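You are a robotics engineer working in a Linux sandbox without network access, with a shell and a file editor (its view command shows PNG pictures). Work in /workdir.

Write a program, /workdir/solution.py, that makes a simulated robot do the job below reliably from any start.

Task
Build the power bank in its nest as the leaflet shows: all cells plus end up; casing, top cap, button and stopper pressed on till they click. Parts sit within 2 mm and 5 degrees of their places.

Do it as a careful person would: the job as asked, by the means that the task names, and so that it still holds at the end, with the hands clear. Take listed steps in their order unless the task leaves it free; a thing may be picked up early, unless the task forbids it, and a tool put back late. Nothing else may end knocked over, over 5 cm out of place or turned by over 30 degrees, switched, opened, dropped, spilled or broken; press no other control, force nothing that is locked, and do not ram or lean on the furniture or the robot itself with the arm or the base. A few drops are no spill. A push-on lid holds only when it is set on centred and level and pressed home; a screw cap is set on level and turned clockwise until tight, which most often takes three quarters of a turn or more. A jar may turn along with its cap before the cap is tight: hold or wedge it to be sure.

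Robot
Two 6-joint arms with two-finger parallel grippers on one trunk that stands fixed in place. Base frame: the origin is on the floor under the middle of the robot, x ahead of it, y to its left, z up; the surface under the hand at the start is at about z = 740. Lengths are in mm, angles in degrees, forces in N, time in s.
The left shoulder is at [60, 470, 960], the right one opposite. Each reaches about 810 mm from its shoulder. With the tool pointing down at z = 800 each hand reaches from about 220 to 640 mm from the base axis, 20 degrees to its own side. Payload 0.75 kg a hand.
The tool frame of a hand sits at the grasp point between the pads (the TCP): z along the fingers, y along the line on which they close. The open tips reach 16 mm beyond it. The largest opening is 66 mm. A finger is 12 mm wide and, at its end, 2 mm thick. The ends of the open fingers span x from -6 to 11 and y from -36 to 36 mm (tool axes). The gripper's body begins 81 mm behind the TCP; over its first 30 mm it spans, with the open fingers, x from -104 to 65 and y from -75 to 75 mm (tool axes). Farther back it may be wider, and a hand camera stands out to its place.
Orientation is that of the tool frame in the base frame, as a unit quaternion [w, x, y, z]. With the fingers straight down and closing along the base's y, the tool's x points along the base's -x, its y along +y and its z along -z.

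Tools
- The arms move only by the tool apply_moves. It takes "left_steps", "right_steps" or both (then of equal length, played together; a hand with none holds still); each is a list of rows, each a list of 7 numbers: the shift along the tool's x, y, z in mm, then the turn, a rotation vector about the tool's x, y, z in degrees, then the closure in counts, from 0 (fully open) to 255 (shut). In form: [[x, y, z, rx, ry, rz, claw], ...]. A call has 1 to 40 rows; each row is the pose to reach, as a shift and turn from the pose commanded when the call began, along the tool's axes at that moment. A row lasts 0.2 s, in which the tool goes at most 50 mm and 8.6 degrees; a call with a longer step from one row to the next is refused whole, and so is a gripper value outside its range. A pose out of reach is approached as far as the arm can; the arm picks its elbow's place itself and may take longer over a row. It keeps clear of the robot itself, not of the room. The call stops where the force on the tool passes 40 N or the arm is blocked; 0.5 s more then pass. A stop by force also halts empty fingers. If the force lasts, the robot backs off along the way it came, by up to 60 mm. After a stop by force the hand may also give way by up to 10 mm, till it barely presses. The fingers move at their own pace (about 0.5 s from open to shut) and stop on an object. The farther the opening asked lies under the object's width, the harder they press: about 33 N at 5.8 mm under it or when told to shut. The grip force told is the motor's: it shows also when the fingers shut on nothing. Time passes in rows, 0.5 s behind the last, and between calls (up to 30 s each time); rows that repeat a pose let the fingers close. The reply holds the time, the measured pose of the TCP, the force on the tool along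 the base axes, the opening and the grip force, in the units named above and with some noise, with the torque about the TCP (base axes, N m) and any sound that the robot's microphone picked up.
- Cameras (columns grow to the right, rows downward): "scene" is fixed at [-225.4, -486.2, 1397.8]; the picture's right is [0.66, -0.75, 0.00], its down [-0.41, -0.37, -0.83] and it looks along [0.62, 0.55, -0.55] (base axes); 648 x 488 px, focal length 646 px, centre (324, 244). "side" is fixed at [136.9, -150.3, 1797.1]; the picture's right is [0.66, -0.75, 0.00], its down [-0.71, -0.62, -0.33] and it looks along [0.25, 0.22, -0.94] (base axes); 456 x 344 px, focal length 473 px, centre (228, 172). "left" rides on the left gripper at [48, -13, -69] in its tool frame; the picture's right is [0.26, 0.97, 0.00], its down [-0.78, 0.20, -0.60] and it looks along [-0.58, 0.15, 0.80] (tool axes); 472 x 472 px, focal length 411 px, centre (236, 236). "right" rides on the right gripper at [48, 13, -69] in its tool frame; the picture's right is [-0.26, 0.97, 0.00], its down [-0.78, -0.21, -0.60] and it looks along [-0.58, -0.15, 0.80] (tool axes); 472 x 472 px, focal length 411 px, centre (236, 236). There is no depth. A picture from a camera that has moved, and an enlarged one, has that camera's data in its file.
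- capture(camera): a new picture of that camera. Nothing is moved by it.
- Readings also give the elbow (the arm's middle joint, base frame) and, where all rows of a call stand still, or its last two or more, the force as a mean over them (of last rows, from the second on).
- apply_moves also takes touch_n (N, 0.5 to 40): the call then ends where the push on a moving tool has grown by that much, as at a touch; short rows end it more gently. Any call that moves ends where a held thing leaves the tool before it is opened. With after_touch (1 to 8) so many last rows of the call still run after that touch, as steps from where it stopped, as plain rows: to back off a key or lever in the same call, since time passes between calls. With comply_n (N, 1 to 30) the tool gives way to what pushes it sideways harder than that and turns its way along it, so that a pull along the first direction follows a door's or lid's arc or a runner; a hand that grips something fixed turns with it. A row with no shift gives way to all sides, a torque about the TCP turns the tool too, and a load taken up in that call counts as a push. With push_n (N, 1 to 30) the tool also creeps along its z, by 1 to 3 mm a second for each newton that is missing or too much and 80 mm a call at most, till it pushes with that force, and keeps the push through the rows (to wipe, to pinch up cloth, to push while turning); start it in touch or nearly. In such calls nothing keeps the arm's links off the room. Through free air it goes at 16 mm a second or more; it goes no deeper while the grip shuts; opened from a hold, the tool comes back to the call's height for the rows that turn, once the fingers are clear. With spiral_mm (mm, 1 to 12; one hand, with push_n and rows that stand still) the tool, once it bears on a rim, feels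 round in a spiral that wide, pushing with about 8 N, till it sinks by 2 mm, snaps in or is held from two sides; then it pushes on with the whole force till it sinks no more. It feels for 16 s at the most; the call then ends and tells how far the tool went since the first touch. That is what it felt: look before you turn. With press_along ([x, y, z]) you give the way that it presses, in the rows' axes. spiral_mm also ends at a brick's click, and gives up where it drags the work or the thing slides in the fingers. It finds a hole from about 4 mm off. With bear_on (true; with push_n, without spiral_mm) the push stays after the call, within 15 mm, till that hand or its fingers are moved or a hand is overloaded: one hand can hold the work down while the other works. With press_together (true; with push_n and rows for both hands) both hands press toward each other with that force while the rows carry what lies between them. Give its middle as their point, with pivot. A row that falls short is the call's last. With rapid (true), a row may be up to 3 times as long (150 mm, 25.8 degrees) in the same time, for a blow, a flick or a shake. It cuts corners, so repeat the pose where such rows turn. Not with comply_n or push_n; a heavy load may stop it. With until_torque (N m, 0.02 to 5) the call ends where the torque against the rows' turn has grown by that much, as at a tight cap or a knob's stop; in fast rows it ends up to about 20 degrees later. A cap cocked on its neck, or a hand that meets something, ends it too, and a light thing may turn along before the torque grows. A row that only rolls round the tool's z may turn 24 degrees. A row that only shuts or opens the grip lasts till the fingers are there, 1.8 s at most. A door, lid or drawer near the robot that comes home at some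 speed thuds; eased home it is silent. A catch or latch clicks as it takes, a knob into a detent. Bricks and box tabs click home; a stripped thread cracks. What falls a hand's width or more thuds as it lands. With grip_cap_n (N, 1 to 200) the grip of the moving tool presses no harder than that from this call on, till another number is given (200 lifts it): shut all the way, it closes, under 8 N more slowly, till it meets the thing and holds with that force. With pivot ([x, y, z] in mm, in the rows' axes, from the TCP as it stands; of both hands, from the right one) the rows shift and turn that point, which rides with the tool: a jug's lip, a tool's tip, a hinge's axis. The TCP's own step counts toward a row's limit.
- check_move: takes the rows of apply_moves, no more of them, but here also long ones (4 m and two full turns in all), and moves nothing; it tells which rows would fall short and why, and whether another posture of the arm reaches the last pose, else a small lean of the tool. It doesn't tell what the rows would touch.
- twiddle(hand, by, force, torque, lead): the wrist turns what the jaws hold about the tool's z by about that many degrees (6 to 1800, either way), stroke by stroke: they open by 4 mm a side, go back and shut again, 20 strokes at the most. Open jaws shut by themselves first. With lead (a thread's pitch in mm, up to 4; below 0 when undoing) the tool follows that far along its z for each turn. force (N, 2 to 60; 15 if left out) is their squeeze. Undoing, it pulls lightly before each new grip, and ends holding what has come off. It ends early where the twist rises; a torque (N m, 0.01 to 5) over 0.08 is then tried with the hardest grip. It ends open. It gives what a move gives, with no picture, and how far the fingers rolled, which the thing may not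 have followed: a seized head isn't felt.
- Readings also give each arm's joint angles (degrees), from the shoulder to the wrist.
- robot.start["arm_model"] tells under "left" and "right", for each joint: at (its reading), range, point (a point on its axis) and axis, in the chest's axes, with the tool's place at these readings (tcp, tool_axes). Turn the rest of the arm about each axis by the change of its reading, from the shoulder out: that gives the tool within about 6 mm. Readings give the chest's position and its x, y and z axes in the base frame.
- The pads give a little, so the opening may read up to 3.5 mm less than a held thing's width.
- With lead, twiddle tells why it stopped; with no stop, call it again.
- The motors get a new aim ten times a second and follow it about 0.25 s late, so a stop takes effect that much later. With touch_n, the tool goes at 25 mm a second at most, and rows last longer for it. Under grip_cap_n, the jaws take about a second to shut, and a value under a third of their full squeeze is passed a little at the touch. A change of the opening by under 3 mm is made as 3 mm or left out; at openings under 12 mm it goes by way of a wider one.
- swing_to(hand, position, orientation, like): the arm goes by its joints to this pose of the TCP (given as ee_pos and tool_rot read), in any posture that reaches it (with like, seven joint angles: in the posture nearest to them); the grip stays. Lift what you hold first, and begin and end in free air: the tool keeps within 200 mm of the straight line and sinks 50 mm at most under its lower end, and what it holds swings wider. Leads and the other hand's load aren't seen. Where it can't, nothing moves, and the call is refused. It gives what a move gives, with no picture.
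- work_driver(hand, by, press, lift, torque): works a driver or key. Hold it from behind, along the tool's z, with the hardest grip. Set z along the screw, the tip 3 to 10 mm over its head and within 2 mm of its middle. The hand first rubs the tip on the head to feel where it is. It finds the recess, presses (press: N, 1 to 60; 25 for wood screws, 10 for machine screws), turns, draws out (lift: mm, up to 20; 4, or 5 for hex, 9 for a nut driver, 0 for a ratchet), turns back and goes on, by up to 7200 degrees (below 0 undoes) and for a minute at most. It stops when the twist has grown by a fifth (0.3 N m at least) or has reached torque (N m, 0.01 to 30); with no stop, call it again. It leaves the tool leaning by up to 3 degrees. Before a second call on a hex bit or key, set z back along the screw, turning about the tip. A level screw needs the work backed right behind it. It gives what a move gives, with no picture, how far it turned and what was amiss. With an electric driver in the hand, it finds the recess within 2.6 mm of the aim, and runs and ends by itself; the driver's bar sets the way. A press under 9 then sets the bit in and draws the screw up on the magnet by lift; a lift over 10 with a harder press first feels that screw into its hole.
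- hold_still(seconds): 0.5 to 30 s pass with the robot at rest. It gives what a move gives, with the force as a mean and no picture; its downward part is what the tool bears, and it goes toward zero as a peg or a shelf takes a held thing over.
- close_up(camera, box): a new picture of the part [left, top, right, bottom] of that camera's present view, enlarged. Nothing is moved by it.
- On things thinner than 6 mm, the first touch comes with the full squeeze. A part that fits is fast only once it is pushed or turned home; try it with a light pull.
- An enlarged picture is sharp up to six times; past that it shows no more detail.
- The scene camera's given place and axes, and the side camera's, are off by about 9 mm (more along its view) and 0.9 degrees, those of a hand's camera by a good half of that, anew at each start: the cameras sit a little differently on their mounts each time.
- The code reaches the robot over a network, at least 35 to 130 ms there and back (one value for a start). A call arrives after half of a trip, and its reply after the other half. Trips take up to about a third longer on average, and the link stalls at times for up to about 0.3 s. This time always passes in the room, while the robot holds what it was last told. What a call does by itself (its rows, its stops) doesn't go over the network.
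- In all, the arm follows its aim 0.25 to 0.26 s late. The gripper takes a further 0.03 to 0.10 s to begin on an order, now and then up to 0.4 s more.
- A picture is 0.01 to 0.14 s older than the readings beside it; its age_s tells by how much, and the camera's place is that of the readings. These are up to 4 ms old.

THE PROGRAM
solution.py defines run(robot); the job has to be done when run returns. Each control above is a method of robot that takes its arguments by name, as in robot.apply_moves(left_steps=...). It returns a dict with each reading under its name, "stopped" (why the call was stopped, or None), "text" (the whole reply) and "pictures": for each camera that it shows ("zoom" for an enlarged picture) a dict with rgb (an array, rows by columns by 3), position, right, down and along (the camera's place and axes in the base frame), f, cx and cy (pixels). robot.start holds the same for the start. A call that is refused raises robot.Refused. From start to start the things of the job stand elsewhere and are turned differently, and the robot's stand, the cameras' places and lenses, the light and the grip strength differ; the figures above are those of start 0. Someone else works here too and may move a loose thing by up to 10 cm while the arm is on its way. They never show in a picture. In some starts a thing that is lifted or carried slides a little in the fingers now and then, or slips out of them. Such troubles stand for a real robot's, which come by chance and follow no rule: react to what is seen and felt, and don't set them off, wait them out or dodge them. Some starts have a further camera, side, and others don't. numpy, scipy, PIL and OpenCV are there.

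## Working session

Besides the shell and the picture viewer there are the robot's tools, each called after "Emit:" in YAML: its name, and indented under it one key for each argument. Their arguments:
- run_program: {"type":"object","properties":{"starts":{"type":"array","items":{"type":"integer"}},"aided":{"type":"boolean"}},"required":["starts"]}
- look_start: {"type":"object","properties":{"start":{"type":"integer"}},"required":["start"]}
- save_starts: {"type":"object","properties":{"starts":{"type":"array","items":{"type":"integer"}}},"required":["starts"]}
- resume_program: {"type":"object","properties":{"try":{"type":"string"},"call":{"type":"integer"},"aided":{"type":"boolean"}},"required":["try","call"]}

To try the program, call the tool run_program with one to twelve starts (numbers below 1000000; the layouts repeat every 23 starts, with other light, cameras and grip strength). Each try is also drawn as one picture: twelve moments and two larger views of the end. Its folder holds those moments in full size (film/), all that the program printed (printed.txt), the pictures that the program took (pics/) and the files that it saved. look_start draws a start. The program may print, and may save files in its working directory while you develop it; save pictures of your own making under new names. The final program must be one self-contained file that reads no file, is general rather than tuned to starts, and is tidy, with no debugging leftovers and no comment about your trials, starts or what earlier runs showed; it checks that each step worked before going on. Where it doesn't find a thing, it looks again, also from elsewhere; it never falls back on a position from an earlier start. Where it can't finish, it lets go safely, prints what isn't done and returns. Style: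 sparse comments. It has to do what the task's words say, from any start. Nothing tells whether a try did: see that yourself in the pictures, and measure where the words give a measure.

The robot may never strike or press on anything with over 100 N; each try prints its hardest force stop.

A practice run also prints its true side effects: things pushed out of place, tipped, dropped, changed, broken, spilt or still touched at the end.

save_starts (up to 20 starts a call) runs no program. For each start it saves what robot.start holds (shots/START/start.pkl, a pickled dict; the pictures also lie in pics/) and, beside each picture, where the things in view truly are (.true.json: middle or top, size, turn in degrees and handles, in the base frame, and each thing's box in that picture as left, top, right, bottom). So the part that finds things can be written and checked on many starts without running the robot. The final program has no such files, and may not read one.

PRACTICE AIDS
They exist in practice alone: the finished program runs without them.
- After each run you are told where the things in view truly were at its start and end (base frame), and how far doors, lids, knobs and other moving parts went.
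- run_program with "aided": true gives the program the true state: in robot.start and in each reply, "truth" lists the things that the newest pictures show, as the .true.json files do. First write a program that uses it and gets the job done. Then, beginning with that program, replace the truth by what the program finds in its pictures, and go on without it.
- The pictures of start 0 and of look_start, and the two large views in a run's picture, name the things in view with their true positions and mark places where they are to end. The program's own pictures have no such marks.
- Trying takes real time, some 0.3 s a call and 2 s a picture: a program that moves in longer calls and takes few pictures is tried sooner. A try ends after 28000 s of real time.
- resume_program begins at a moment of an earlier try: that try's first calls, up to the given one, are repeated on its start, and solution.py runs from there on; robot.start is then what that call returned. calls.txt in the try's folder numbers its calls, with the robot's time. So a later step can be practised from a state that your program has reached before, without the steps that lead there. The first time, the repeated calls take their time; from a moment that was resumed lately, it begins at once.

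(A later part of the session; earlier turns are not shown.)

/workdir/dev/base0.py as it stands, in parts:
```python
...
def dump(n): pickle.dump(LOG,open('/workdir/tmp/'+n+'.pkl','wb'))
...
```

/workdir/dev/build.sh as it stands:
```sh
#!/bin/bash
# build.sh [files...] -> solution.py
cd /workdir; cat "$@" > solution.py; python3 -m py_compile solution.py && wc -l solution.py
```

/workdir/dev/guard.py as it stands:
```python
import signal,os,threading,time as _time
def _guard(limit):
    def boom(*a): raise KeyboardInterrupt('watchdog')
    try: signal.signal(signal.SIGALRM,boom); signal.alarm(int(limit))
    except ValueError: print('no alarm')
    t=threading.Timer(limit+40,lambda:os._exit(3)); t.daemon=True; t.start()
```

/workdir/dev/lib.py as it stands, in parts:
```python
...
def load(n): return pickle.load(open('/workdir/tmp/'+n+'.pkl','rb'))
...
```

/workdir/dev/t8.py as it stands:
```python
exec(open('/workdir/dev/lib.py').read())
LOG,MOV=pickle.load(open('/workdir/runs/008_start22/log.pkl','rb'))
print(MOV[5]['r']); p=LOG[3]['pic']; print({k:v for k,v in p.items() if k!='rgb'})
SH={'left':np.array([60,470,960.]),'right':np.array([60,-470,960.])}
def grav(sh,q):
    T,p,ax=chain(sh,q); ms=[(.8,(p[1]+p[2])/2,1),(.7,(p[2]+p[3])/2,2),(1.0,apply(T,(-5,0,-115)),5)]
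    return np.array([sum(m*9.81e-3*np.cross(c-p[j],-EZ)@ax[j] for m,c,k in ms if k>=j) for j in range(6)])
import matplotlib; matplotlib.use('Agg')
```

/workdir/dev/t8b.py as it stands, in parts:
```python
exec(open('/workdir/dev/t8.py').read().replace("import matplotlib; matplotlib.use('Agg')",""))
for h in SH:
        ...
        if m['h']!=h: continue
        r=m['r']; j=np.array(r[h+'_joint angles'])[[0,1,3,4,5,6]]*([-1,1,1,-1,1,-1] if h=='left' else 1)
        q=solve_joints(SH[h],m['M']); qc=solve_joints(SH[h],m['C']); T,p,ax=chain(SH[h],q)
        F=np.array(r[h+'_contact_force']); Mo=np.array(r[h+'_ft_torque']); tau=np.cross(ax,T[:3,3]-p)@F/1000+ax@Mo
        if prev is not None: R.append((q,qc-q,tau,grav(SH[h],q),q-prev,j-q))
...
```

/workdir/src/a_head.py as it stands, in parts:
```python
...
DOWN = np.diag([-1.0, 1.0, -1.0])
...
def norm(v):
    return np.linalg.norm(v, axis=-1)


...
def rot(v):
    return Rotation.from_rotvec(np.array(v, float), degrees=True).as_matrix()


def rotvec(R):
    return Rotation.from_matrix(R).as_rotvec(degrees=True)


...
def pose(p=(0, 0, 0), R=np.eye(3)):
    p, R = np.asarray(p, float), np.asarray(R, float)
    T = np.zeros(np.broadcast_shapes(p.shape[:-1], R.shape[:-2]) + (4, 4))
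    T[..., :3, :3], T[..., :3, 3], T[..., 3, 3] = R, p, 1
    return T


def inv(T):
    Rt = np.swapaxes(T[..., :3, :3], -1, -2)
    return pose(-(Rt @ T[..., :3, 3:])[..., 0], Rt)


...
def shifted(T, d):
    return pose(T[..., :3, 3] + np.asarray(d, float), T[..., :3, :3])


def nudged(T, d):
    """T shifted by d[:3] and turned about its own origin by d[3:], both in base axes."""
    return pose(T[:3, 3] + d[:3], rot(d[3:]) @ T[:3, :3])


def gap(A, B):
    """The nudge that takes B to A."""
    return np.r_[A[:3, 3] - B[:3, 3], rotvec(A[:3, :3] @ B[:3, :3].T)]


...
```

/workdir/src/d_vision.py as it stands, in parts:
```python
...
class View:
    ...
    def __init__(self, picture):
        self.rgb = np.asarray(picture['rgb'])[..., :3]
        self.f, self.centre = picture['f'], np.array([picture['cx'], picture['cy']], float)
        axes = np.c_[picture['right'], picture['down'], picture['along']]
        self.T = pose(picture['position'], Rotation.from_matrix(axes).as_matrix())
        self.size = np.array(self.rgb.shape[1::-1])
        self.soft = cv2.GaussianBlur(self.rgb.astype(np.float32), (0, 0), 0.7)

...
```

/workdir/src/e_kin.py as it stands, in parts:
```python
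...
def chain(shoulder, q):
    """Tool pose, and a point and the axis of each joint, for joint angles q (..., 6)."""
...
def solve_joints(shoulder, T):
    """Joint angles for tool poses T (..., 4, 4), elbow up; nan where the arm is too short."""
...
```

```bash
cd /workdir; export OMP_NUM_THREADS=1 OPENBLAS_NUM_THREADS=1; cat > dev/t8c.py <<'E'
exec(open('/workdir/dev/t8.py').read().replace("import matplotlib; matplotlib.use('Agg')",""))
print(repr(p['position'][0]),repr(p['right'][0]))
for h in SH:
    prev=None
    for i,m in enumerate(MOV):
        if m['h']!=h: continue
        r=m['r']; j=np.array(r[h+'_joint angles'])[[0,1,3,4,5,6]]*([-1,1,1,-1,1,-1] if h=='left' else 1)
        q=solve_joints(SH[h],m['M']); qc=solve_joints(SH[h],m['C']); T,p,ax=chain(SH[h],j)
        F=np.array(r[h+'_contact_force']); Mo=np.array(r[h+'_ft_torque']); tau=np.cross(ax,T[:3,3]-p)@F/1000+ax@Mo
        if prev is not None and i%85<30: print('%3d'%i,''.join('+' if d>2 else '-' if d<-2 else 'p' if d>0 else 'm' for d in qc-prev),'e',qc-q,'tau',tau,'q',np.round(q).astype(int) if np.isfinite(q).all() else '')
        prev=qc
E
timeout 100 python3 dev/t8c.py | tail -62
```

```text
{'stopped': None, 'text': "time: 10.1\nleft_ee_pos: [429.6, 94.2, 978.7]\nleft_tool_rot: [-0.229, -0.392, 0.886, -0.095]\nleft_contact_force: [-8.2, 5.7, -2.2]\nleft_mean force: [-7.73, 4.78, -1.96]\nleft_ft_torque: [-0.02, -0.14, 0.04]\nleft_grip_width: 0.0\nleft_gripper_force: 24.1\nleft_joint angles: [35.1, 38.3, 0.0, 52.5, 28.4, 93.3, 83.5]\nleft_elbow: [250.1, 336.0, 1159.0]\nright_ee_pos: [376.1, -472.4, 1140.2]\nright_tool_rot: [0.038, 0.002, 0.999, 0.006]\nright_contact_force: [3.5, 1.1, 1.4]\nright_mean force: [3.53, 0.62, 1.79]\nright_ft_torque: [-0.03, -0.01, -0.02]\nright_grip_width: 66.0\nright_gripper_force: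 0.0\nright_joint angles: [-0.8, -9.3, 0.0, 85.1, 0.7, 99.9, -0.5]\nright_elbow: [70.2, -469.8, 1265.8]\nleft joints allow a turn about the tool's z of: [250.0, -90.0]\nchest position: [0.0, -0.1, 959.9]\nchest axes: [[1.0, 0.0, 0.0], [0.0, 1.0, 0.0], [0.0, 0.0, 1.0]]", 'time': 10.1, 'left_ee_pos': [429.6, 94.2, 978.7], 'left_tool_rot': [-0.229, -0.392, 0.886, -0.095], 'left_contact_force': [-8.2, 5.7, -2.2], 'left_mean force': [-7.73, 4.78, -1.96], 'left_ft_torque': [-0.02, -0.14, 0.04], 'left_grip_width': 0.0, 'left_gripper_force': 24.1, 'left_joint angles': [35.1, 38.3, 0.0, 52.5, 28.4, 93.3, 83.5], 'left_elbow': [250.1, 336.0, 1159.0], 'right_ee_pos': [376.1, -472.4, 1140.2], 'right_tool_rot': [0.038, 0.002, 0.999, 0.006], 'right_contact_force': [3.5, 1.1, 1.4], 'right_mean force': [3.53, 0.62, 1.79], 'right_ft_torque': [-0.03, -0.01, -0.02], 'right_grip_width': 66.0, 'right_gripper_force': 0.0, 'right_joint angles': [-0.8, -9.3, 0.0, 85.1, 0.7, 99.9, -0.5], 'right_elbow': [70.2, -469.8, 1265.8], "left joints allow a turn about the tool's z of": [250.0, -90.0], 'chest position': [0.0, -0.1, 959.9], 'chest axes': [[1.0, 0.0, 0.0], [0.0, 1.0, 0.0], [0.0, 0.0, 1.0]]}
{'position': array([483.2,  34.4, 946.5]), 'right': array([-0.68, -0.71,  0.2 ]), 'down': array([-0.7 ,  0.7 ,  0.14]), 'along': array([-0.24, -0.04, -0.97]), 'f': 410.6, 'cx': 236.0, 'cy': 236.0, 'age_s': 0.036}
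np.float64(483.2) np.float64(-0.6755)
  2 pmmmpm e [ 0.14  0.09  0.11 -0.06 -0.27 -0.23] tau [ 0.58  1.07  1.83  0.13  1.35 -0.02] q [-58  50  46   7  76 -73]
  3 mmmmmp e [-0.13 -0.76 -0.31 -0.19 -0.44  0.29] tau [-0.42  1.56  1.78 -0.17  1.13  0.  ] q [-59  50  45   5  74 -72]
  4 +-+-+- e [ 0.21 -1.68  0.67  0.45  0.12 -0.82] tau [ 0.57 -0.37 -1.98  0.01 -1.43 -0.02] q [-14  25  89 -18  81 -84]
  5 -+--+p e [-0.23  0.24  0.14  0.12 -0.24 -0.12] tau [-0.93  0.82  2.29  0.28  1.83  0.02] q [-35  38  53 -28  93 -83]
  6 pmmppm e [ 0.07 -0.01 -0.12  0.37  0.09 -0.15] tau [-0.5   0.63  1.63  0.18  1.29  0.02] q [-35  38  53 -28  93 -84]
  7 mmmmmp e [-0.4  -1.06 -0.32  0.2  -0.56  0.07] tau [ 0.27  1.66  1.58  0.55  0.78 -0.02] q [-36  38  52 -30  93 -83]
  8 -m++-- e [-0.04 -1.73  0.46 -0.12 -0.45  0.13] tau [ 0.52  0.53 -1.85 -0.   -1.27  0.01] q [ -44   37   78  -16   37 -158]
  9 -+-+++ e [-0.24  0.43 -0.02  0.31 -0.28  0.15] tau [ 0.75  1.13  2.76 -0.07  1.96 -0.05] q [ -65   39   56   13   69 -108]
 10 ppmmmp e [ 0.1   0.66 -0.38 -0.23 -0.37  0.45] tau [ 0.18  0.47  1.6  -0.07  1.37 -0.03] q [ -65   39   56   13   69 -108]
 11 pppmmm e [ 0.15  0.64  0.48 -0.1  -0.47 -0.27] tau [-0.35 -1.5  -1.26  0.05 -0.4   0.02] q [ -64   40   56   12   67 -108]
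 12 m-++++ e [-0.22 -1.59  0.62  0.34  0.41  0.19] tau [-0.83 -0.37 -2.03 -0.03 -1.54 -0.02] q [ -64   34   79   22   78 -102]
 13 +----p e [ 0.17 -1.46 -0.7  -0.08 -0.28  0.05] tau [ 0.45  1.61  0.63  0.26 -0.11  0.  ] q [ -33   30   75  -23   62 -100]
 14 pmppmm e [ 0.08 -1.5  -0.36  0.56  0.02 -0.4 ] tau [ 0.79  0.78 -0.71  0.11 -0.82 -0.01] q [ -33   30   75  -23   61 -100]
 15 pppppm e [ 0.01 -0.41 -0.12  0.8   0.52 -0.51] tau [ 0.11 -0.47 -1.67 -0.24 -1.22 -0.03] q [ -32   30   75  -22   62 -102]
 16 -+m--+ e [-0.12  0.64 -0.58 -0.18 -0.15  0.22] tau [-0.05  0.47  1.6   0.34  1.1   0.01] q [-51  34  75 -31  58 -71]
 17 m-++-+ e [-0.09 -1.49  0.35  0.25 -0.34  0.29] tau [-0.08 -0.09 -2.   -0.03 -1.18 -0.08] q [-53  28  88   8  39 -41]
 18 mpppmm e [-0.18 -1.14  0.19  0.33 -0.24 -0.02] tau [-0.09 -0.01 -1.62  0.01 -0.92 -0.02] q [-53  28  89   8  38 -41]
 19 pmmmpp e [ 0.07 -1.41 -0.72  0.35  0.48 -0.32] tau [-0.54  1.87  1.41 -0.19  0.29 -0.02] q [-52  28  89   7  39 -39]
 20 p-+-p+ e [ 0.07 -0.87  0.16  0.35  0.35 -0.13] tau [-0.46  0.54 -1.77 -0.07 -1.3   0.03] q [-51  13 105   3  40  16]
 21 +-m-++ e [-0.07 -0.79 -0.5   0.53  0.66 -0.35] tau [-0.04  0.47 -0.54  0.04 -0.74  0.04] q [-30   4 105  -5  72 106]
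 22 mpmppp e [-0.51 -0.48 -0.63  0.77  0.32 -0.33] tau [ 0.17  0.96  1.4   0.1   0.29 -0.05] q [-30   4 105  -5  73 107]
 23 pmmpmp e [-0.07 -0.98 -0.65  0.64 -0.43 -0.27] tau [-0.22  1.11  1.07 -0.16  0.28 -0.03] q [-29   3 104  -3  72 108]
 24 -+-++- e [-0.37  0.91 -0.65  0.64  0.38 -0.41] tau [ 0.9   0.94  2.54 -0.17  1.66  0.  ] q [-58  37  67  21  81  95]
 25 +p+--- e [ 0.03  0.52  0.29  0.29 -0.2  -0.63] tau [-0.12 -1.41 -1.19  0.06 -0.36  0.04] q [-56  38  69   2  47  37]
 26 mpmmpm e [-0.26  0.71  0.06 -0.02  0.2  -0.56] tau [ 0.29 -1.68 -1.1   0.12 -0.3   0.04] q [-56  38  69   1  47  37]
 27 ppmmpp e [ 0.04  0.65 -0.4   0.06  0.01 -0.38] tau [-0.5   0.77  1.98 -0.1   1.19 -0.  ] q [-56  39  69   0  49  38]
 28 +--++- e [ 0.24 -1.58 -0.41  0.05  0.29 -0.11] tau [-0.38  1.32  0.28 -0.21 -0.52  0.02] q [-53  39  62  10  82 -40]
 29 +-++-+ e [ 0.01 -1.5   0.36  0.74 -0.04 -0.41] tau [-0.85 -0.24 -2.08  0.06 -1.32 -0.02] q [-36  26  86  26  55  89]
 85 +---++ e [-1.13 -0.66 -1.4   1.12  0.94 -0.8 ] tau [-0.22  0.86  1.1  -0.11  0.08 -0.05] q [ 1 -9 86 -1 99  1]
 86 ++++-- e [ 0.28  0.84  0.16 -0.38 -0.45  0.13] tau [-0.39 -0.84 -0.75 -0.07 -0.15 -0.02] q [ 21  15 104  19  45 -96]
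 87 mppmmp e [-0.02  0.68  0.42 -0.28 -0.43  0.27] tau [-0.23 -0.76 -0.73  0.04 -0.14  0.01] q [ 21  15 104  18  44 -95]
 88 mppppm e [-0.11  0.89  0.23 -0.36  0.17  0.4 ] tau [ 0.07 -0.91 -0.71  0.11 -0.19  0.  ] q [ 20  16 105  20  45 -97]
 89 --+-+- e [-0.1  -1.44  0.52 -0.49 -0.04 -0.03] tau [-0.03 -0.16 -2.21  0.19 -1.47 -0.02] q [   3    2  111   12   60 -158]
 90 ++--++ e [ 0.08  0.4  -0.16  0.11 -0.39  0.19] tau [-0.31  0.13  0.59 -0.06  0.95 -0.02] q [  61   55   15  -12   92 -141]
 91 pmmmmp e [0.15  nan  nan  nan  nan  nan] tau [ 0.02 -0.31  0.03  0.01  0.35 -0.02] q 
 92 pmmmpp e [ 0.06 -0.47 -3.31  0.06  1.5  -0.13] tau [ 0.54 -0.11 -0.86  0.16 -1.41 -0.05] q [  62   55   17  -14   91 -139]
 93 --++-+ e [-0.25 -1.66  0.46  0.73 -0.41 -0.24] tau [ 0.28  0.14 -2.07  0.01 -1.36 -0.02] q [ 58  21  92  -4  49 -41]
 94 -+-+++ e [-0.13  0.31 -0.12  0.37 -0.25  0.24] tau [ 0.29  0.69  2.39 -0.17  1.53 -0.06] q [44 31 74 12 58 14]
 95 mmmmpp e [-0.08  0.01 -0.3  -0.03 -0.15  0.12] tau [0.73 1.18 2.31 0.08 1.3  0.04] q [44 31 74 12 58 15]
 96 mpmpmm e [-0.19  0.57 -0.43  0.37 -0.4  -0.46] tau [ 0.61 -0.02  1.95  0.    1.59 -0.03] q [43 32 73 13 57 14]
 97 +-+-+- e [ 0.08 -1.51  0.57 -0.15 -0.13 -0.46] tau [ 0.65  0.16 -1.64 -0.14 -1.35  0.04] q [ 59  12  97 -35  72 -59]
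 98 -+-++- e [-0.17  0.9  -0.72  0.21  0.35 -0.15] tau [0.44 0.65 2.06 0.25 1.17 0.  ] q [  30   23   75   -4   94 -107]
 99 pmpmmm e [ 0.22  0.46 -0.16 -0.27 -0.27 -0.14] tau [-0.28  0.44  1.98 -0.05  1.3   0.04] q [  30   23   75   -4   94 -108]
100 pppmpp e [ 0.27  0.66  0.65 -0.36  0.05  0.36] tau [ 0.26 -0.74 -0.93  0.08 -0.4   0.01] q [  31   24   75   -5   96 -107]
101 +-+--+ e [ 0.04 -0.78  0.46 -0.55 -0.38  0.58] tau [ 0.34  0.44 -1.38 -0.13 -0.9  -0.01] q [ 34   2 128 -29  44 -76]
102 ++-+++ e [-0.01  0.71 -0.36  0.07 -0.05  0.22] tau [-0.39  0.23  1.75  0.2   0.94 -0.01] q [ 42  18  88 -22  97 -45]
103 ppmpmm e [ 0.04  0.66 -0.31  0.12 -0.32 -0.22] tau [-0.76  0.46  1.88  0.03  1.12  0.02] q [ 42  19  88 -22  97 -45]
104 mpmmpm e [-0.17  0.67 -0.31 -0.25 -0.01 -0.04] tau [-0.31  0.25  1.86  0.37  1.05  0.01] q [ 41  20  87 -23  98 -47]
105 +p-+-- e [ 0.21  0.5   0.05  0.07 -0.55 -0.07] tau [-0.39  0.45  1.93  0.12  1.35 -0.01] q [  49   21   83  -19   82 -150]
106 ++---+ e [ 0.05  0.41 -0.12 -0.06 -0.95  0.5 ] tau [-0.34  0.7   2.39  0.33  1.58 -0.04] q [ 57  33  78 -28  58 -69]
107 mmpmpm e [-0.24  0.    0.22  0.2  -0.45 -0.34] tau [-0.14  0.5   0.64  0.13  0.26  0.01] q [ 57  33  78 -29  58 -69]
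108 mmpmpp e [-0.23 -1.04  0.41 -0.15  0.07 -0.11] tau [ 0.48 -0.25 -1.83 -0.16 -1.36  0.03] q [ 56  33  79 -30  59 -68]
109 --++m+ e [-0.17 -0.73  0.32  0.25 -0.06  0.2 ] tau [ 0.01  0.06 -1.64 -0.09 -1.01 -0.02] q [ 37 -14 128  -3  58  43]
110 ++--+- e [ 0.11  0.41 -0.11 -0.38 -0.13 -0.16] tau [-0.27  1.09  2.59  0.28  1.73  0.02] q [ 45  36  62 -15  79  25]
111 mmmpmm e [-0.22  0.29 -0.17  0.1  -0.26 -0.15] tau [-0.1   1.01  2.46  0.34  1.67  0.02] q [ 45  36  62 -15  78  25]
112 pmpmmp e [ 0.09 -0.87  0.85 -0.33 -0.66  0.56] tau [ 0.13 -1.03 -1.69 -0.16 -0.93 -0.03] q [ 46  36  62 -17  77  26]
113 --++-- e [ 0.09 -0.69  0.52 -0.34 -0.58 -0.02] tau [-0.13 -0.21 -1.72 -0.   -0.85  0.03] q [ 14 -17 135   5  54 -44]
114 ++-++- e [ 0.13  0.76 -0.37  0.32 -0.2  -0.17] tau [ 0.26  0.35  1.84 -0.05  0.97 -0.  ] q [ 42  -1 110   9  58 -66]
```

```bash
cd /workdir; cat > dev/x6.py <<'E'
import pickle,time
def run(robot):
    _guard(400)
    r=robot.start; L=[]
    def meas(h):
        q=list(r[h+'_tool_rot']); return pose(r[h+'_ee_pos'],Rotation.from_quat(q[1:]+q[:1]).as_matrix())
    h='left'; SH=np.array([60,470,960.]); C=meas(h); claw=255
    def log(tag): L.append(dict(tag=tag,C=C,M=meas(h),r={k:v for k,v in r.items() if k not in('pictures','truth')}))
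    def go(q,tag,n=1,hold=0,**kw):
        nonlocal r,C
        Ts=chain(SH,np.linspace(solve_joints(SH,C),q,n+1))[0][1:]; D=inv(C)@Ts
        rows=np.c_[D[:,:3,3],rotvec(D[:,:3,:3]),np.full(len(D),claw)].tolist()
        r=robot.apply_moves(left_steps=rows+rows[-1:]*hold,**kw); C=Ts[-1]; log(tag)
    q0=solve_joints(SH,pose((470,100,900),rot((0,0,-90))@DOWN))
    go(q0,'big',14)
    for i in range(4): r=robot.hold_still(seconds=1); log('hold')
    for i in range(6): go(q0,'zero')
    st=np.array([.1,.25,.2,.15,.15,.15]); q=q0.copy()
    for d,n in ((1,10),(-1,16),(1,14)):
        for i in range(n): q=q+d*st; go(q,'step%+d'%d)
        for i in range(2): r=robot.hold_still(seconds=2); log('hold')
    for d in (-1,1,-1,1,-1,1):
        q=q+d*st*14; go(q,'jump%+d'%d,2); r=robot.hold_still(seconds=.5); log('hold'); r=robot.hold_still(seconds=2); log('hold')
    pts=[t['centre'][:2] for t in robot.start['truth']]
    cand=[(x,y) for x in range(300,420,10) for y in range(60,200,10)]
    x,y=max(cand,key=lambda c:min(norm(np.array(pts)-c)))
    go(solve_joints(SH,pose((x,y,850),rot((0,0,-90))@DOWN)),'big',10)
    for z in list(range(780,735,-3))+list(range(738,775,3)):
        go(solve_joints(SH,pose((x,y,z),rot((0,0,-90))@DOWN)),'z%d'%z,4 if z==780 else 1,2)
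        if r['stopped']: print(r['stopped']); break
    pickle.dump(L,open('log.pkl','wb'))
E
dev/build.sh src/a_head.py src/e_kin.py dev/guard.py dev/x6.py
```

```text
175 solution.py
```

Emit:
run_program:
  starts: [3,20]
  aided: true

```text
start 3: the program ran to its end; ended at 125 s after 104 calls; force stops 0; side effects: none; picture: runs/009_start3/film.png
truly, at the start (base frame, mm): bottom cap middle [336.0, 118.0, 745.0], turned 103.0 degrees; green contact plate middle [393.0, 302.0, 754.0], turned -89.0 degrees; black cell holder middle [470.0, 335.0, 752.0], turned 95.0 degrees; round cell middle [332.0, 24.0, 772.0], turned -109.0 degrees; round cell middle [566.0, -83.0, 778.0], turned -88.0 degrees; round cell middle [647.0, -192.0, 772.0], turned -102.0 degrees; round cell middle [562.0, -264.0, 772.0], turned -143.0 degrees; round cell middle [497.0, -283.0, 772.0], turned -74.0 degrees; orange cell holder middle [415.0, 54.0, 748.0], turned -72.0 degrees; red contact plate middle [503.0, -125.0, 754.0], turned -88.0 degrees; control board middle [447.0, -128.0, 758.0], turned -88.0 degrees; outer casing middle [323.0, 277.0, 760.0], turned 105.0 degrees; top cap middle [387.0, -30.0, 751.0], turned -180.0 degrees; power button middle [448.0, -216.0, 752.0], turned -30.0 degrees; dust stopper middle [313.0, -289.0, 746.0], turned 78.0 degrees; cell mat middle [445.0, -128.0, 750.0], turned -88.0 degrees
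truly, at the end (base frame, mm): bottom cap middle [336.0, 118.0, 745.0], turned 103.0 degrees; green contact plate middle [393.0, 302.0, 754.0], turned -89.0 degrees; black cell holder middle [470.0, 335.0, 752.0], turned 95.0 degrees; round cell middle [332.0, 24.0, 772.0], turned -109.0 degrees; round cell middle [566.0, -83.0, 778.0], turned -88.0 degrees; round cell middle [647.0, -192.0, 772.0], turned -102.0 degrees; round cell middle [562.0, -264.0, 772.0], turned -143.0 degrees; round cell middle [497.0, -283.0, 772.0], turned -74.0 degrees; orange cell holder middle [415.0, 54.0, 748.0], turned -72.0 degrees; red contact plate middle [503.0, -125.0, 754.0], turned -88.0 degrees; control board middle [447.0, -128.0, 758.0], turned -88.0 degrees; outer casing middle [323.0, 277.0, 760.0], turned 105.0 degrees; top cap middle [387.0, -30.0, 751.0], turned -180.0 degrees; power button middle [448.0, -216.0, 752.0], turned -30.0 degrees; dust stopper middle [313.0, -289.0, 746.0], turned 78.0 degrees; narrow parts mat middle [454.0, 303.0, 746.0], turned -89.0 degrees

start 20: the program ran to its end; ended at 124 s after 104 calls; force stops 0; side effects: none; picture: runs/009_start20/film.png
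truly, at the start (base frame, mm): bottom cap middle [348.0, 273.0, 751.0], turned 84.0 degrees; green contact plate middle [421.0, 226.0, 754.0], turned -89.0 degrees; black cell holder middle [627.0, -39.0, 746.0], turned 108.0 degrees; round cell middle [514.0, 91.0, 772.0], turned 95.0 degrees; round cell middle [613.0, -217.0, 778.0], turned -86.0 degrees; round cell middle [677.0, -258.0, 749.0], turned 92.0 degrees; round cell middle [618.0, -297.0, 778.0], turned -86.0 degrees; round cell middle [614.0, -455.0, 772.0], turned 118.0 degrees; orange cell holder middle [411.0, 10.0, 748.0], turned 74.0 degrees; red contact plate middle [552.0, -262.0, 754.0], turned -86.0 degrees; control board middle [496.0, -265.0, 758.0], turned -86.0 degrees; outer casing middle [560.0, 187.0, 760.0], turned -125.0 degrees; top cap middle [487.0, -396.0, 749.0], turned 78.0 degrees; power button middle [558.0, -361.0, 752.0], turned 8.0 degrees; dust stopper middle [369.0, -99.0, 746.0], turned -146.0 degrees; cell mat middle [494.0, -265.0, 750.0], turned -86.0 degrees
truly, at the end (base frame, mm): bottom cap middle [348.0, 273.0, 751.0], turned 84.0 degrees; green contact plate middle [421.0, 226.0, 754.0], turned -89.0 degrees; black cell holder middle [627.0, -39.0, 746.0], turned 108.0 degrees; round cell middle [514.0, 91.0, 772.0], turned 95.0 degrees; round cell middle [613.0, -217.0, 778.0], turned -86.0 degrees; round cell middle [677.0, -258.0, 749.0], turned 92.0 degrees; round cell middle [618.0, -297.0, 778.0], turned -86.0 degrees; round cell middle [614.0, -455.0, 772.0], turned 118.0 degrees; orange cell holder middle [411.0, 10.0, 748.0], turned 74.0 degrees; red contact plate middle [552.0, -262.0, 754.0], turned -86.0 degrees; control board middle [496.0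, -265.0, 758.0], turned -86.0 degrees; outer casing middle [560.0, 187.0, 760.0], turned -125.0 degrees; top cap middle [487.0, -396.0, 749.0], turned 78.0 degrees; power button middle [558.0, -361.0, 752.0], turned 8.0 degrees; dust stopper middle [369.0, -99.0, 746.0], turned -146.0 degrees; narrow parts mat middle [482.0, 227.0, 746.0], turned -89.0 degrees
```

```bash
cd /workdir; cat > dev/t9.py <<'E'
exec(open('/workdir/dev/lib.py').read())
SH=np.array([60,470,960.])
L=pickle.load(open(sys.argv[1]+'/log.pkl','rb')); q0=solve_joints(SH,L[0]['C'])
for e in L:
    r=e['r']; j=np.array(r['left_joint angles'])[[0,1,3,4,5,6]]*[-1,1,1,-1,1,-1]; q=solve_joints(SH,e['M']); qc=solve_joints(SH,e['C'])
    f=lambda v,n=2:' '.join(('%5.'+str(n)+'f')%x for x in v)
    print('%-6s'%e['tag'],'e',f(qc-q),'| d',f(gap(e['M'],e['C']),1),'|F',f(r.get('left_mean force',r['left_contact_force']),1),'z %.1f'%e['M'][2,3] if e['tag'][0]=='z' else '')
E
timeout 100 python3 dev/t9.py runs/009_start3
```

```text
big    e  0.19  0.45 -0.17  0.10 -0.52  0.51 | d  -3.0  -0.3   3.5   0.1   0.2   0.3 |F  -8.6   7.6  -1.5 
hold   e  0.13  0.47 -0.28  0.12 -0.09 -0.05 | d  -1.8  -0.6   3.1  -0.2   0.0  -0.2 |F  -3.9   3.3   0.1 
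hold   e  0.11  0.43 -0.21  0.12 -0.11  0.02 | d  -1.6  -0.6   3.0  -0.2   0.0  -0.1 |F  -2.6   2.1   0.6 
hold   e  0.09  0.40 -0.18  0.12 -0.11 -0.00 | d  -1.4  -0.5   2.9  -0.2   0.0  -0.1 |F  -2.3   1.9   0.4 
hold   e  0.09  0.37 -0.17  0.12 -0.09 -0.01 | d  -1.3  -0.5   2.7  -0.2   0.0  -0.1 |F  -2.3   1.7   0.5 
zero   e  0.10  0.29 -0.02  0.12 -0.16  0.01 | d  -1.2  -0.8   2.7  -0.2   0.0  -0.1 |F  -2.0   2.0   0.4 z 902.7
zero   e  0.09  0.31 -0.07  0.12 -0.13  0.00 | d  -1.2  -0.7   2.6  -0.2   0.0  -0.1 |F  -2.2   1.6   0.6 z 902.6
zero   e  0.09  0.28 -0.05  0.12 -0.13 -0.01 | d  -1.1  -0.7   2.5  -0.2   0.0  -0.1 |F  -2.0   1.7   0.6 z 902.5
zero   e  0.09  0.28 -0.05  0.12 -0.13 -0.01 | d  -1.1  -0.7   2.5  -0.2   0.0  -0.1 |F  -2.1   1.4   0.8 z 902.5
zero   e  0.08  0.26 -0.02  0.12 -0.13 -0.01 | d  -1.0  -0.7   2.4  -0.2   0.0  -0.1 |F  -2.0   1.4   0.4 z 902.4
zero   e  0.08  0.26 -0.03  0.12 -0.11 -0.01 | d  -1.0  -0.7   2.3  -0.2   0.0  -0.1 |F  -1.6   1.4   0.4 z 902.3
step+1 e  0.12  0.60 -0.06  0.15  0.06  0.09 | d  -0.7  -1.7   5.4  -0.5  -0.3  -0.0 |F  -5.1   4.3  -1.1 
step+1 e  0.13  0.65  0.47  0.40 -0.27  0.14 | d  -0.5  -3.1   8.7  -0.9  -0.4   0.1 |F   0.9  -2.0   2.5 
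step+1 e  0.07  0.47  0.57  0.29 -0.04  0.15 | d   1.0  -3.1   7.5  -0.9  -0.6   0.1 |F  -2.5   1.7   1.2 
step+1 e  0.12  0.57  0.43  0.29 -0.07  0.27 | d   0.2  -3.1   7.6  -0.8  -0.5   0.2 |F  -2.3   2.6   0.2 
step+1 e  0.04  0.27  0.59  0.47 -0.37 -0.25 | d  -0.2  -2.5   5.6  -0.7  -0.0  -0.2 |F  -4.4   2.8   1.0 
step+1 e  0.14  0.48  0.59  0.15 -0.06 -0.13 | d   0.9  -3.3   7.5  -0.8  -0.6  -0.2 |F   0.4   0.6   1.4 
step+1 e  0.18  0.51  0.45  0.37 -0.04 -0.04 | d  -0.1  -3.9   7.0  -0.9  -0.4  -0.2 |F  -3.4   2.2   1.2 
step+1 e  0.15  0.31  0.65  0.46 -0.24 -0.01 | d  -0.2  -3.9   6.1  -0.8  -0.2  -0.1 |F  -4.3   3.0   0.2 
step+1 e  0.20  0.52  0.65  0.25 -0.06  0.21 | d   0.7  -4.3   8.1  -0.9  -0.7   0.1 |F   0.3  -1.2   1.2 
step+1 e  0.17  0.60  0.63  0.46 -0.10  0.22 | d   0.4  -4.6   8.7  -1.1  -0.6   0.1 |F   1.3  -1.0   1.6 
hold   e  0.15  0.64  0.36  0.34  0.02  0.22 | d   0.3  -3.7   7.7  -0.9  -0.6   0.1 |F   0.6  -0.7   1.6 
hold   e  0.10  0.54  0.44  0.43 -0.19  0.16 | d   0.0  -3.2   7.2  -0.8  -0.3   0.1 |F  -0.3  -0.2   1.3 
step-1 e -0.01  0.40  0.00  0.30  0.01 -0.00 | d  -0.1  -1.1   3.8  -0.5  -0.1   0.1 |F   2.7  -2.7   2.3 
step-1 e -0.10  0.05  0.01  0.14 -0.35 -0.14 | d  -0.6   1.0   0.6   0.1   0.3  -0.0 |F  -5.4   3.4  -0.1 
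step-1 e -0.20 -0.25 -0.05  0.24 -0.38 -0.32 | d  -0.7   2.1  -2.5   0.3   0.7  -0.1 |F  -6.5   5.1  -1.2 
step-1 e -0.12 -0.48 -0.24  0.02 -0.10 -0.28 | d  -0.9   2.2  -5.7   0.5   0.6  -0.2 |F   2.1  -1.9  -0.1 
step-1 e -0.20 -0.71 -0.46 -0.12 -0.13 -0.40 | d  -1.1   4.0  -9.0   0.9   0.9  -0.2 |F   0.7   0.0  -1.6 
step-1 e -0.22 -0.91 -0.54 -0.02 -0.24 -0.59 | d  -1.9   4.5 -11.3   1.1   1.3  -0.4 |F  -2.4   2.7  -1.5 
step-1 e -0.23 -1.20  0.37  0.14 -0.57 -0.21 | d  -0.3   2.6  -9.4   0.8   1.1   0.0 |F  -1.0   0.5  -1.5 
step-1 e -0.29 -1.39  0.18  0.12 -0.57 -0.33 | d  -0.7   3.7 -12.2   1.1   1.4  -0.0 |F  -1.4   2.0  -1.6 
step-1 e -0.26 -1.70  0.42  0.35 -0.65 -0.39 | d  -1.1   2.7 -14.2   1.0   1.7  -0.1 |F   0.5  -0.9  -1.7 
step-1 e -0.23 -1.91  0.23  0.23 -0.28 -0.42 | d  -0.8   2.6 -17.2   1.1   1.6  -0.2 |F   5.7  -5.3  -1.2 
step-1 e -0.23 -2.13  0.16  0.09 -0.59 -0.47 | d  -1.6   4.1 -19.7   1.6   2.0  -0.2 |F   2.0  -1.0  -1.9 
step-1 e -0.18 -2.31  0.29  0.08 -0.81  0.00 | d  -2.1   3.9 -20.7   1.8   2.1   0.2 |F   1.1   0.0  -1.9 
step-1 e -0.10 -2.27  0.46 -0.03 -0.81  0.03 | d  -1.8   3.0 -19.7   1.8   1.9   0.1 |F   3.4  -0.5  -1.3 
step-1 e -0.25 -2.36  0.48  0.07 -0.89 -0.11 | d  -1.2   4.0 -20.5   1.8   2.1   0.1 |F   1.3  -1.3  -2.2 
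step-1 e -0.20 -2.22  0.31 -0.03 -0.55 -0.20 | d  -0.6   3.4 -20.0   1.7   1.8  -0.0 |F   4.8  -4.0  -2.1 
step-1 e -0.23 -2.32  0.43  0.07 -0.60 -0.22 | d  -0.4   3.1 -20.5   1.6   1.9   0.0 |F  -1.3   1.1  -3.8 
hold   e -0.28 -2.13  0.37  0.20 -0.51 -0.36 | d  -0.2   2.9 -18.9   1.4   1.8  -0.1 |F  -0.8   1.0  -3.3 
hold   e -0.19 -2.13  0.65  0.08 -0.66 -0.26 | d  -0.1   2.2 -17.5   1.4   1.6  -0.1 |F   0.4   0.0  -2.6 
step+1 e -0.09 -1.70  0.56  0.24 -0.18 -0.11 | d   0.1  -0.0 -13.6   0.7   1.1  -0.0 |F   5.9  -5.1  -0.8 
step+1 e -0.00 -1.49  0.63  0.26 -0.32  0.04 | d  -0.6  -0.6 -11.2   0.6   1.0   0.1 |F   1.8  -1.4  -0.6 
step+1 e  0.13 -1.18  0.56  0.17 -0.17  0.24 | d  -0.9  -1.7  -8.6   0.4   0.7   0.1 |F   5.3  -5.3   0.2 
step+1 e  0.04 -0.95  0.76  0.43 -0.25  0.19 | d  -0.3  -2.2  -5.1  -0.0   0.6   0.2 |F   3.2  -2.3  -0.4 
step+1 e  0.08 -0.58  0.73  0.45 -0.32  0.30 | d  -0.7  -2.5  -1.8  -0.2   0.4   0.3 |F  -0.5   0.5  -0.6 
step+1 e  0.02 -0.43  0.90  0.57 -0.61 -0.19 | d  -0.7  -2.3   0.5  -0.3   0.5  -0.2 |F  -3.2   2.7  -0.7 
step+1 e  0.01 -0.13  0.54  0.59 -0.18 -0.14 | d  -0.4  -2.6   1.5  -0.6   0.2  -0.1 |F   1.6  -2.9   0.8 
step+1 e  0.06  0.05  0.76  0.50 -0.19  0.06 | d   0.3  -3.4   4.4  -0.8  -0.1   0.1 |F   2.7  -3.1   1.5 
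step+1 e  0.10  0.34  0.63  0.28 -0.19  0.10 | d   0.5  -3.0   6.5  -0.7  -0.4   0.0 |F   2.0  -2.9   1.9 
step+1 e  0.01  0.55  0.27  0.38 -0.13  0.07 | d   0.0  -2.0   6.6  -0.7  -0.3   0.1 |F   2.0  -3.2   1.5 
step+1 e  0.06  0.68  0.48  0.51 -0.21  0.18 | d   0.0  -3.2   8.9  -1.0  -0.4   0.2 |F   1.6  -2.1   1.4 
step+1 e  0.11  0.41  0.68  0.47 -0.57 -0.20 | d  -0.7  -2.9   7.4  -0.7  -0.1  -0.2 |F  -3.3   2.6  -0.3 
step+1 e  0.17  0.58  0.75  0.14 -0.40 -0.19 | d   0.6  -3.3   9.3  -0.7  -0.6  -0.3 |F   2.8  -2.0   2.6 
step+1 e  0.18  0.62  0.55  0.24 -0.21 -0.05 | d   0.2  -3.6   8.6  -0.8  -0.6  -0.2 |F  -2.6   1.9   0.8 
hold   e  0.12  0.47  0.54  0.33 -0.41 -0.12 | d  -0.3  -2.8   7.2  -0.7  -0.2  -0.2 |F  -2.3   1.9   0.9 
hold   e  0.09  0.50  0.39  0.34 -0.28  0.02 | d  -0.3  -2.5   6.7  -0.6  -0.2  -0.0 |F  -2.3   1.7   0.8 
jump-1 e -0.23 -1.86 -0.09  0.06 -0.78 -0.30 | d  -2.0   4.6 -18.7   1.8   2.0  -0.1 |F   1.0  -0.6  -2.4 
hold   e -0.27 -1.74 -0.08  0.19 -0.68 -0.35 | d  -1.7   4.2 -17.5   1.6   2.0  -0.1 |F   1.6  -1.0  -1.9 
hold   e -0.18 -1.64  0.02  0.08 -0.65 -0.25 | d  -1.6   3.4 -16.0   1.5   1.7  -0.1 |F   2.2  -1.6  -2.0 
jump+1 e  0.11  0.63  0.81  0.38 -0.26  0.04 | d   1.0  -4.1  10.0  -1.1  -0.6  -0.0 |F  -0.3   1.0   1.7 
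hold   e  0.11  0.44  0.77  0.23 -0.48  0.04 | d   0.5  -2.9   8.0  -0.6  -0.4  -0.0 |F  -3.0   2.2   0.5 
hold   e  0.10  0.47  0.60  0.23 -0.35  0.04 | d   0.4  -2.7   7.5  -0.6  -0.4  -0.0 |F  -2.8   2.4   0.5 
jump-1 e -0.40 -2.16  0.14  0.06 -0.71 -0.39 | d  -0.3   5.2 -20.4   1.8   2.0   0.0 |F  -0.1   0.0  -3.1 
hold   e -0.37 -2.01  0.16  0.08 -0.54 -0.36 | d   0.1   4.4 -18.8   1.6   1.8   0.0 |F  -0.2   0.3  -3.0 
hold   e -0.34 -2.01  0.49  0.08 -0.75 -0.41 | d   0.3   3.8 -17.1   1.5   1.7  -0.1 |F   0.6  -0.4  -2.4 
jump+1 e -0.02  0.62  0.85  0.48 -0.41  0.05 | d   1.3  -3.2  10.1  -1.1  -0.5   0.2 |F  -2.8   2.0   0.8 
hold   e  0.00  0.30  1.06  0.44 -0.87  0.08 | d   0.4  -2.5   8.2  -0.6  -0.1   0.2 |F  -4.7   4.1   0.1 
hold   e -0.01  0.28  1.03  0.44 -0.83  0.06 | d   0.5  -2.4   7.9  -0.6  -0.1   0.2 |F  -4.2   3.5   0.3 
jump-1 e -0.26 -2.21  0.22  0.06 -0.62 -0.25 | d  -0.8   3.8 -20.5   1.7   2.0   0.0 |F   2.6  -1.8  -1.7 
hold   e -0.18 -1.97 -0.04 -0.03 -0.14 -0.09 | d  -0.4   2.9 -19.5   1.5   1.6   0.1 |F   2.7  -1.9  -2.0 
hold   e -0.22 -2.05  0.40  0.09 -0.38 -0.29 | d   0.1   2.3 -18.0   1.3   1.5  -0.1 |F   2.7  -2.2  -1.7 
jump+1 e  0.12  0.27  1.65  0.51 -0.52  0.10 | d   2.3  -5.9  10.8  -1.3  -0.7   0.1 |F   1.3  -0.7   1.1 
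hold   e  0.08  0.21  1.59  0.50 -0.51  0.15 | d   2.3  -5.4   9.9  -1.2  -0.6   0.2 |F   1.2  -1.3   2.0 
hold   e  0.07  0.21  1.45  0.49 -0.49  0.14 | d   2.0  -5.0   9.2  -1.1  -0.6   0.2 |F   0.4  -0.7   1.6 
big    e  0.06 -1.46  1.02  0.35 -0.98 -0.11 | d  -1.0  -1.2  -6.8   0.6   1.3  -0.0 |F   5.1  -4.6  -1.9 
z780   e  0.06  0.86  0.60  0.43 -0.58 -0.21 | d   2.7  -4.2   9.2  -0.8  -0.5  -0.0 |F   1.2  -1.1   2.0 z 789.2
z777   e  0.05  0.80  0.68  0.41 -0.70 -0.21 | d   2.7  -4.1   9.0  -0.7  -0.4  -0.0 |F   1.0  -1.4   2.2 z 786.0
z774   e  0.04  0.86  0.56  0.41 -0.65 -0.23 | d   2.5  -3.8   9.0  -0.7  -0.4  -0.0 |F   1.4  -1.6   1.9 z 783.0
z771   e  0.01  0.80  0.54  0.55 -0.69 -0.35 | d   2.1  -3.6   8.4  -0.7  -0.2  -0.0 |F   0.1  -0.3   2.0 z 779.4
z768   e  0.04  0.85  0.46  0.42 -0.54 -0.23 | d   2.3  -3.7   8.5  -0.7  -0.4  -0.0 |F   0.9  -0.7   2.1 z 776.5
z765   e  0.02  0.95  0.47  0.40 -0.76 -0.08 | d   2.2  -3.3   9.3  -0.6  -0.3   0.2 |F   0.4  -0.1   2.1 z 774.3
z762   e  0.03  0.92  0.43  0.41 -0.69 -0.08 | d   2.1  -3.3   8.9  -0.6  -0.3   0.2 |F   0.2  -0.8   2.1 z 770.9
z759   e  0.01  0.96  0.46  0.41 -0.76 -0.10 | d   2.3  -3.3   9.3  -0.6  -0.3   0.2 |F   0.5  -0.6   2.0 z 768.3
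z756   e  0.02  0.98  0.42  0.41 -0.74 -0.10 | d   2.2  -3.3   9.3  -0.6  -0.3   0.2 |F   0.2  -0.3   2.1 z 765.3
z753   e  0.00  0.93  0.30  0.40 -0.68 -0.18 | d   1.7  -2.7   8.4  -0.6  -0.2   0.1 |F  -1.0   1.2   2.4 z 761.4
z750   e  0.03  0.96  0.26  0.42 -0.56 -0.09 | d   1.8  -3.1   8.5  -0.6  -0.3   0.2 |F  -0.3  -0.2   1.9 z 758.5
z747   e  0.02  1.02  0.32  0.40 -0.80 -0.18 | d   1.8  -2.9   9.2  -0.6  -0.2   0.1 |F  -1.0   1.0   5.0 z 756.2
z744   e  0.01  1.39  0.32  0.40 -1.16 -0.19 | d   1.9  -2.9  12.1  -0.6  -0.2   0.1 |F  -4.3   3.9  10.0 z 756.1
z741   e  0.01  1.79  0.28  0.40 -1.53 -0.19 | d   1.9  -2.9  15.1  -0.6  -0.2   0.1 |F  -7.3   6.2  15.9 z 756.1
z738   e  0.01  2.16  0.28  0.40 -1.90 -0.18 | d   2.0  -3.0  18.0  -0.6  -0.2   0.1 |F  -9.8   8.7  21.2 z 756.0
z738   e  0.00  2.15  0.31  0.40 -1.91 -0.19 | d   2.1  -3.0  18.0  -0.6  -0.2   0.1 |F -10.5   9.0  23.4 z 756.0
z741   e  0.00  1.77  0.31  0.40 -1.53 -0.19 | d   2.0  -2.9  15.0  -0.6  -0.2   0.1 |F -10.0   7.8  21.0 z 756.0
z744   e  0.00  1.37  0.34  0.40 -1.16 -0.19 | d   2.0  -2.9  12.0  -0.6  -0.2   0.1 |F  -7.6   5.7  15.9 z 756.0
z747   e  0.01  0.99  0.34  0.40 -0.79 -0.19 | d   1.9  -2.9   9.1  -0.6  -0.2   0.1 |F  -4.2   3.2  10.2 z 756.1
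z750   e  0.01  0.62  0.33  0.40 -0.40 -0.19 | d   1.8  -2.8   6.1  -0.6  -0.2   0.1 |F  -0.5  -0.3   5.7 z 756.1
z753   e -0.03  0.23  0.37  0.54 -0.18 -0.24 | d   1.5  -2.6   3.2  -0.6  -0.1   0.2 |F   1.8  -2.1   1.5 z 756.2
z756   e -0.01 -0.21  0.40  0.45 -0.34 -0.23 | d   0.0  -1.4  -0.1  -0.2   0.3   0.1 |F   2.3  -1.6  -0.9 z 755.9
z759   e -0.01 -0.57  0.36  0.55 -0.29 -0.31 | d  -1.2  -0.7  -3.1  -0.0   0.6   0.1 |F   1.5  -1.1  -1.5 z 755.9
z762   e -0.01 -0.91  0.32  0.50 -0.25 -0.18 | d  -2.2   0.2  -5.9   0.2   0.9   0.2 |F   3.5  -2.8  -2.5 z 756.1
z765   e -0.03 -1.20  0.18  0.44 -0.16 -0.17 | d  -3.3   1.5  -8.7   0.5   1.1   0.2 |F   1.9  -2.0  -3.1 z 756.3
z768   e -0.06 -1.43  0.35  0.56 -0.35 -0.27 | d  -3.5   1.5  -9.8   0.6   1.4   0.2 |F   3.1  -2.6  -3.6 z 758.2
z771   e -0.05 -1.19  0.20  0.57 -0.33 -0.27 | d  -3.6   1.5  -8.5   0.5   1.3   0.2 |F   3.4  -2.8  -3.4 z 762.5
z774   e -0.06 -1.27  0.20  0.55 -0.36 -0.27 | d  -3.8   1.8  -9.1   0.6   1.4   0.2 |F   2.8  -2.0  -3.5 z 764.9
```

```bash
cd /workdir
cat > dev/x7.py <<'E'
import pickle,time
def run(robot):
    _guard(700)
    r=robot.start; L=[]; rng=np.random.default_rng(1)
    h='left'; SH=np.array([60,470,960.])
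    def meas():
        q=list(r[h+'_tool_rot']); return pose(r[h+'_ee_pos'],Rotation.from_quat(q[1:]+q[:1]).as_matrix())
    def jac(q):
        T,p,ax=chain(SH,q); return np.r_[np.cross(ax,T[:3,3]-p).T*np.pi/180,ax.T]
    def joints():
        j=np.array(r[h+'_joint angles'])[[0,1,3,4,5,6]]*[-1,1,1,-1,1,-1]; J=jac(j); W=1/np.array([.08]*3+[.05]*3)**2
        return j+np.linalg.solve(J.T@(W[:,None]*J)+np.eye(6)/.04**2,J.T@(W*gap(meas(),chain(SH,j)[0])))
    C=meas(); aim=joints(); E=np.array([[-.17,-1.6,-.4,-.2,-.4,-.2],[.17,.65,.45,.3,.1,.2]])
    def go(T,tag,n=1,hold=0,alpha=.7,relax=False,dead=.02):
        nonlocal r,C,aim
        q=joints(); qs=solve_joints(SH,T); d=qs-q; s=(d>0).astype(int); act=np.abs(d)>dead*np.array([1,1,2,2,2,3])
        e=np.where(act,E[s,range(6)],np.clip(aim-q,E[0]*.7+E[1]*.3,E[0]*.3+E[1]*.7))
        A=np.linspace(q,qs,n+1)[1:]+e
        if n>3: A=np.linspace(aim,qs+e,n+1)[1:]
        A=np.r_[A,np.repeat(A[-1:],hold,0)]
        if relax: A=np.r_[A,[qs+E.mean(0)]]
        Ts=chain(SH,A)[0]; D=inv(C)@Ts
        r=robot.apply_moves(left_steps=np.c_[D[:,:3,3],rotvec(D[:,:3,:3]),np.full(len(D),255)].tolist()); C=Ts[-1]; aim=A[-1]
        q2=joints(); E0=E.copy(); E[s,range(6)]+=act*alpha*np.clip(qs-q2,-.4,.4)
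        L.append(dict(tag=tag,T=T,M=chain(SH,q2)[0],q=q,qs=qs,q2=q2,e=e,E=E0,act=act))
    for P,R in (((480,90,900),rot((0,0,-90))@DOWN),((520,0,880),rot((-25,0,0))@rot((0,0,-90))@DOWN)):
        T0=pose(P,R); assert np.isfinite(solve_joints(SH,shifted(T0,(5,-5,20)))).all()
        go(shifted(T0,(0,0,20)),'big',16,2)
        for name,kw in (('A',dict(n=1,hold=0)),('B',dict(n=2,hold=2)),('C',dict(n=2,hold=2,relax=True))):
            for k in range(4):
                T=nudged(T0,np.r_[rng.normal(size=2)*1.5,15,rng.normal(size=3)*.3]); go(T,name+'up',**kw)
                T=shifted(T,(0,0,-15)); go(T,name+'down',**kw); go(T,name+'fix1',**kw); go(T,name+'fix2',**kw)
                T=nudged(T,np.r_[rng.normal(size=2)*.8,0,rng.normal(size=3)*.15]); go(T,name+'side',**kw); go(T,name+'side2',**kw)
                for i in range(3): T=shifted(T,(0,0,-3)); go(T,name+'in',**kw)
    pickle.dump(L,open('log.pkl','wb'))
E
dev/build.sh src/a_head.py src/e_kin.py dev/guard.py dev/x7.py; python3 - <<'E'
exec(open('/workdir/dev/lib.py').read())
SH=np.array([60,470,960.])
for P,R in (((480,90,900),rot((0,0,-90))@DOWN),((520,0,880),rot((-25,0,0))@rot((0,0,-90))@DOWN)): print(solve_joints(SH,shifted(pose(P,R),(5,-5,20))))
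E
```

```text
179 solution.py
[-42.17  52.55  32.74   0.    94.71  47.83]
[-40.03    nan    nan    nan    nan    nan]
```

```bash
cd /workdir; sed -i 's/(480,90,900)/(470,110,850)/; s/((520,0,880),rot((-25,0,0))/((500,20,860),rot((-30,0,0))/' dev/x7.py; dev/build.sh src/a_head.py src/e_kin.py dev/guard.py dev/x7.py; python3 - <<'E'
exec(open('/workdir/dev/lib.py').read())
SH=np.array([60,470,960.])
for P,R in (((470,110,850),rot((0,0,-90))@DOWN),((500,20,860),rot((-30,0,0))@rot((0,0,-90))@DOWN)): print(solve_joints(SH,shifted(pose(P,R),(5,-5,20))),R[:,2])
E
```

```text
179 solution.py
[-41.33  46.17  54.4    0.    79.43  48.67] [ 0.  0. -1.]
[-38.59  51.85  46.86 -25.79  63.93  59.33] [ 0.   -0.5  -0.87]
```

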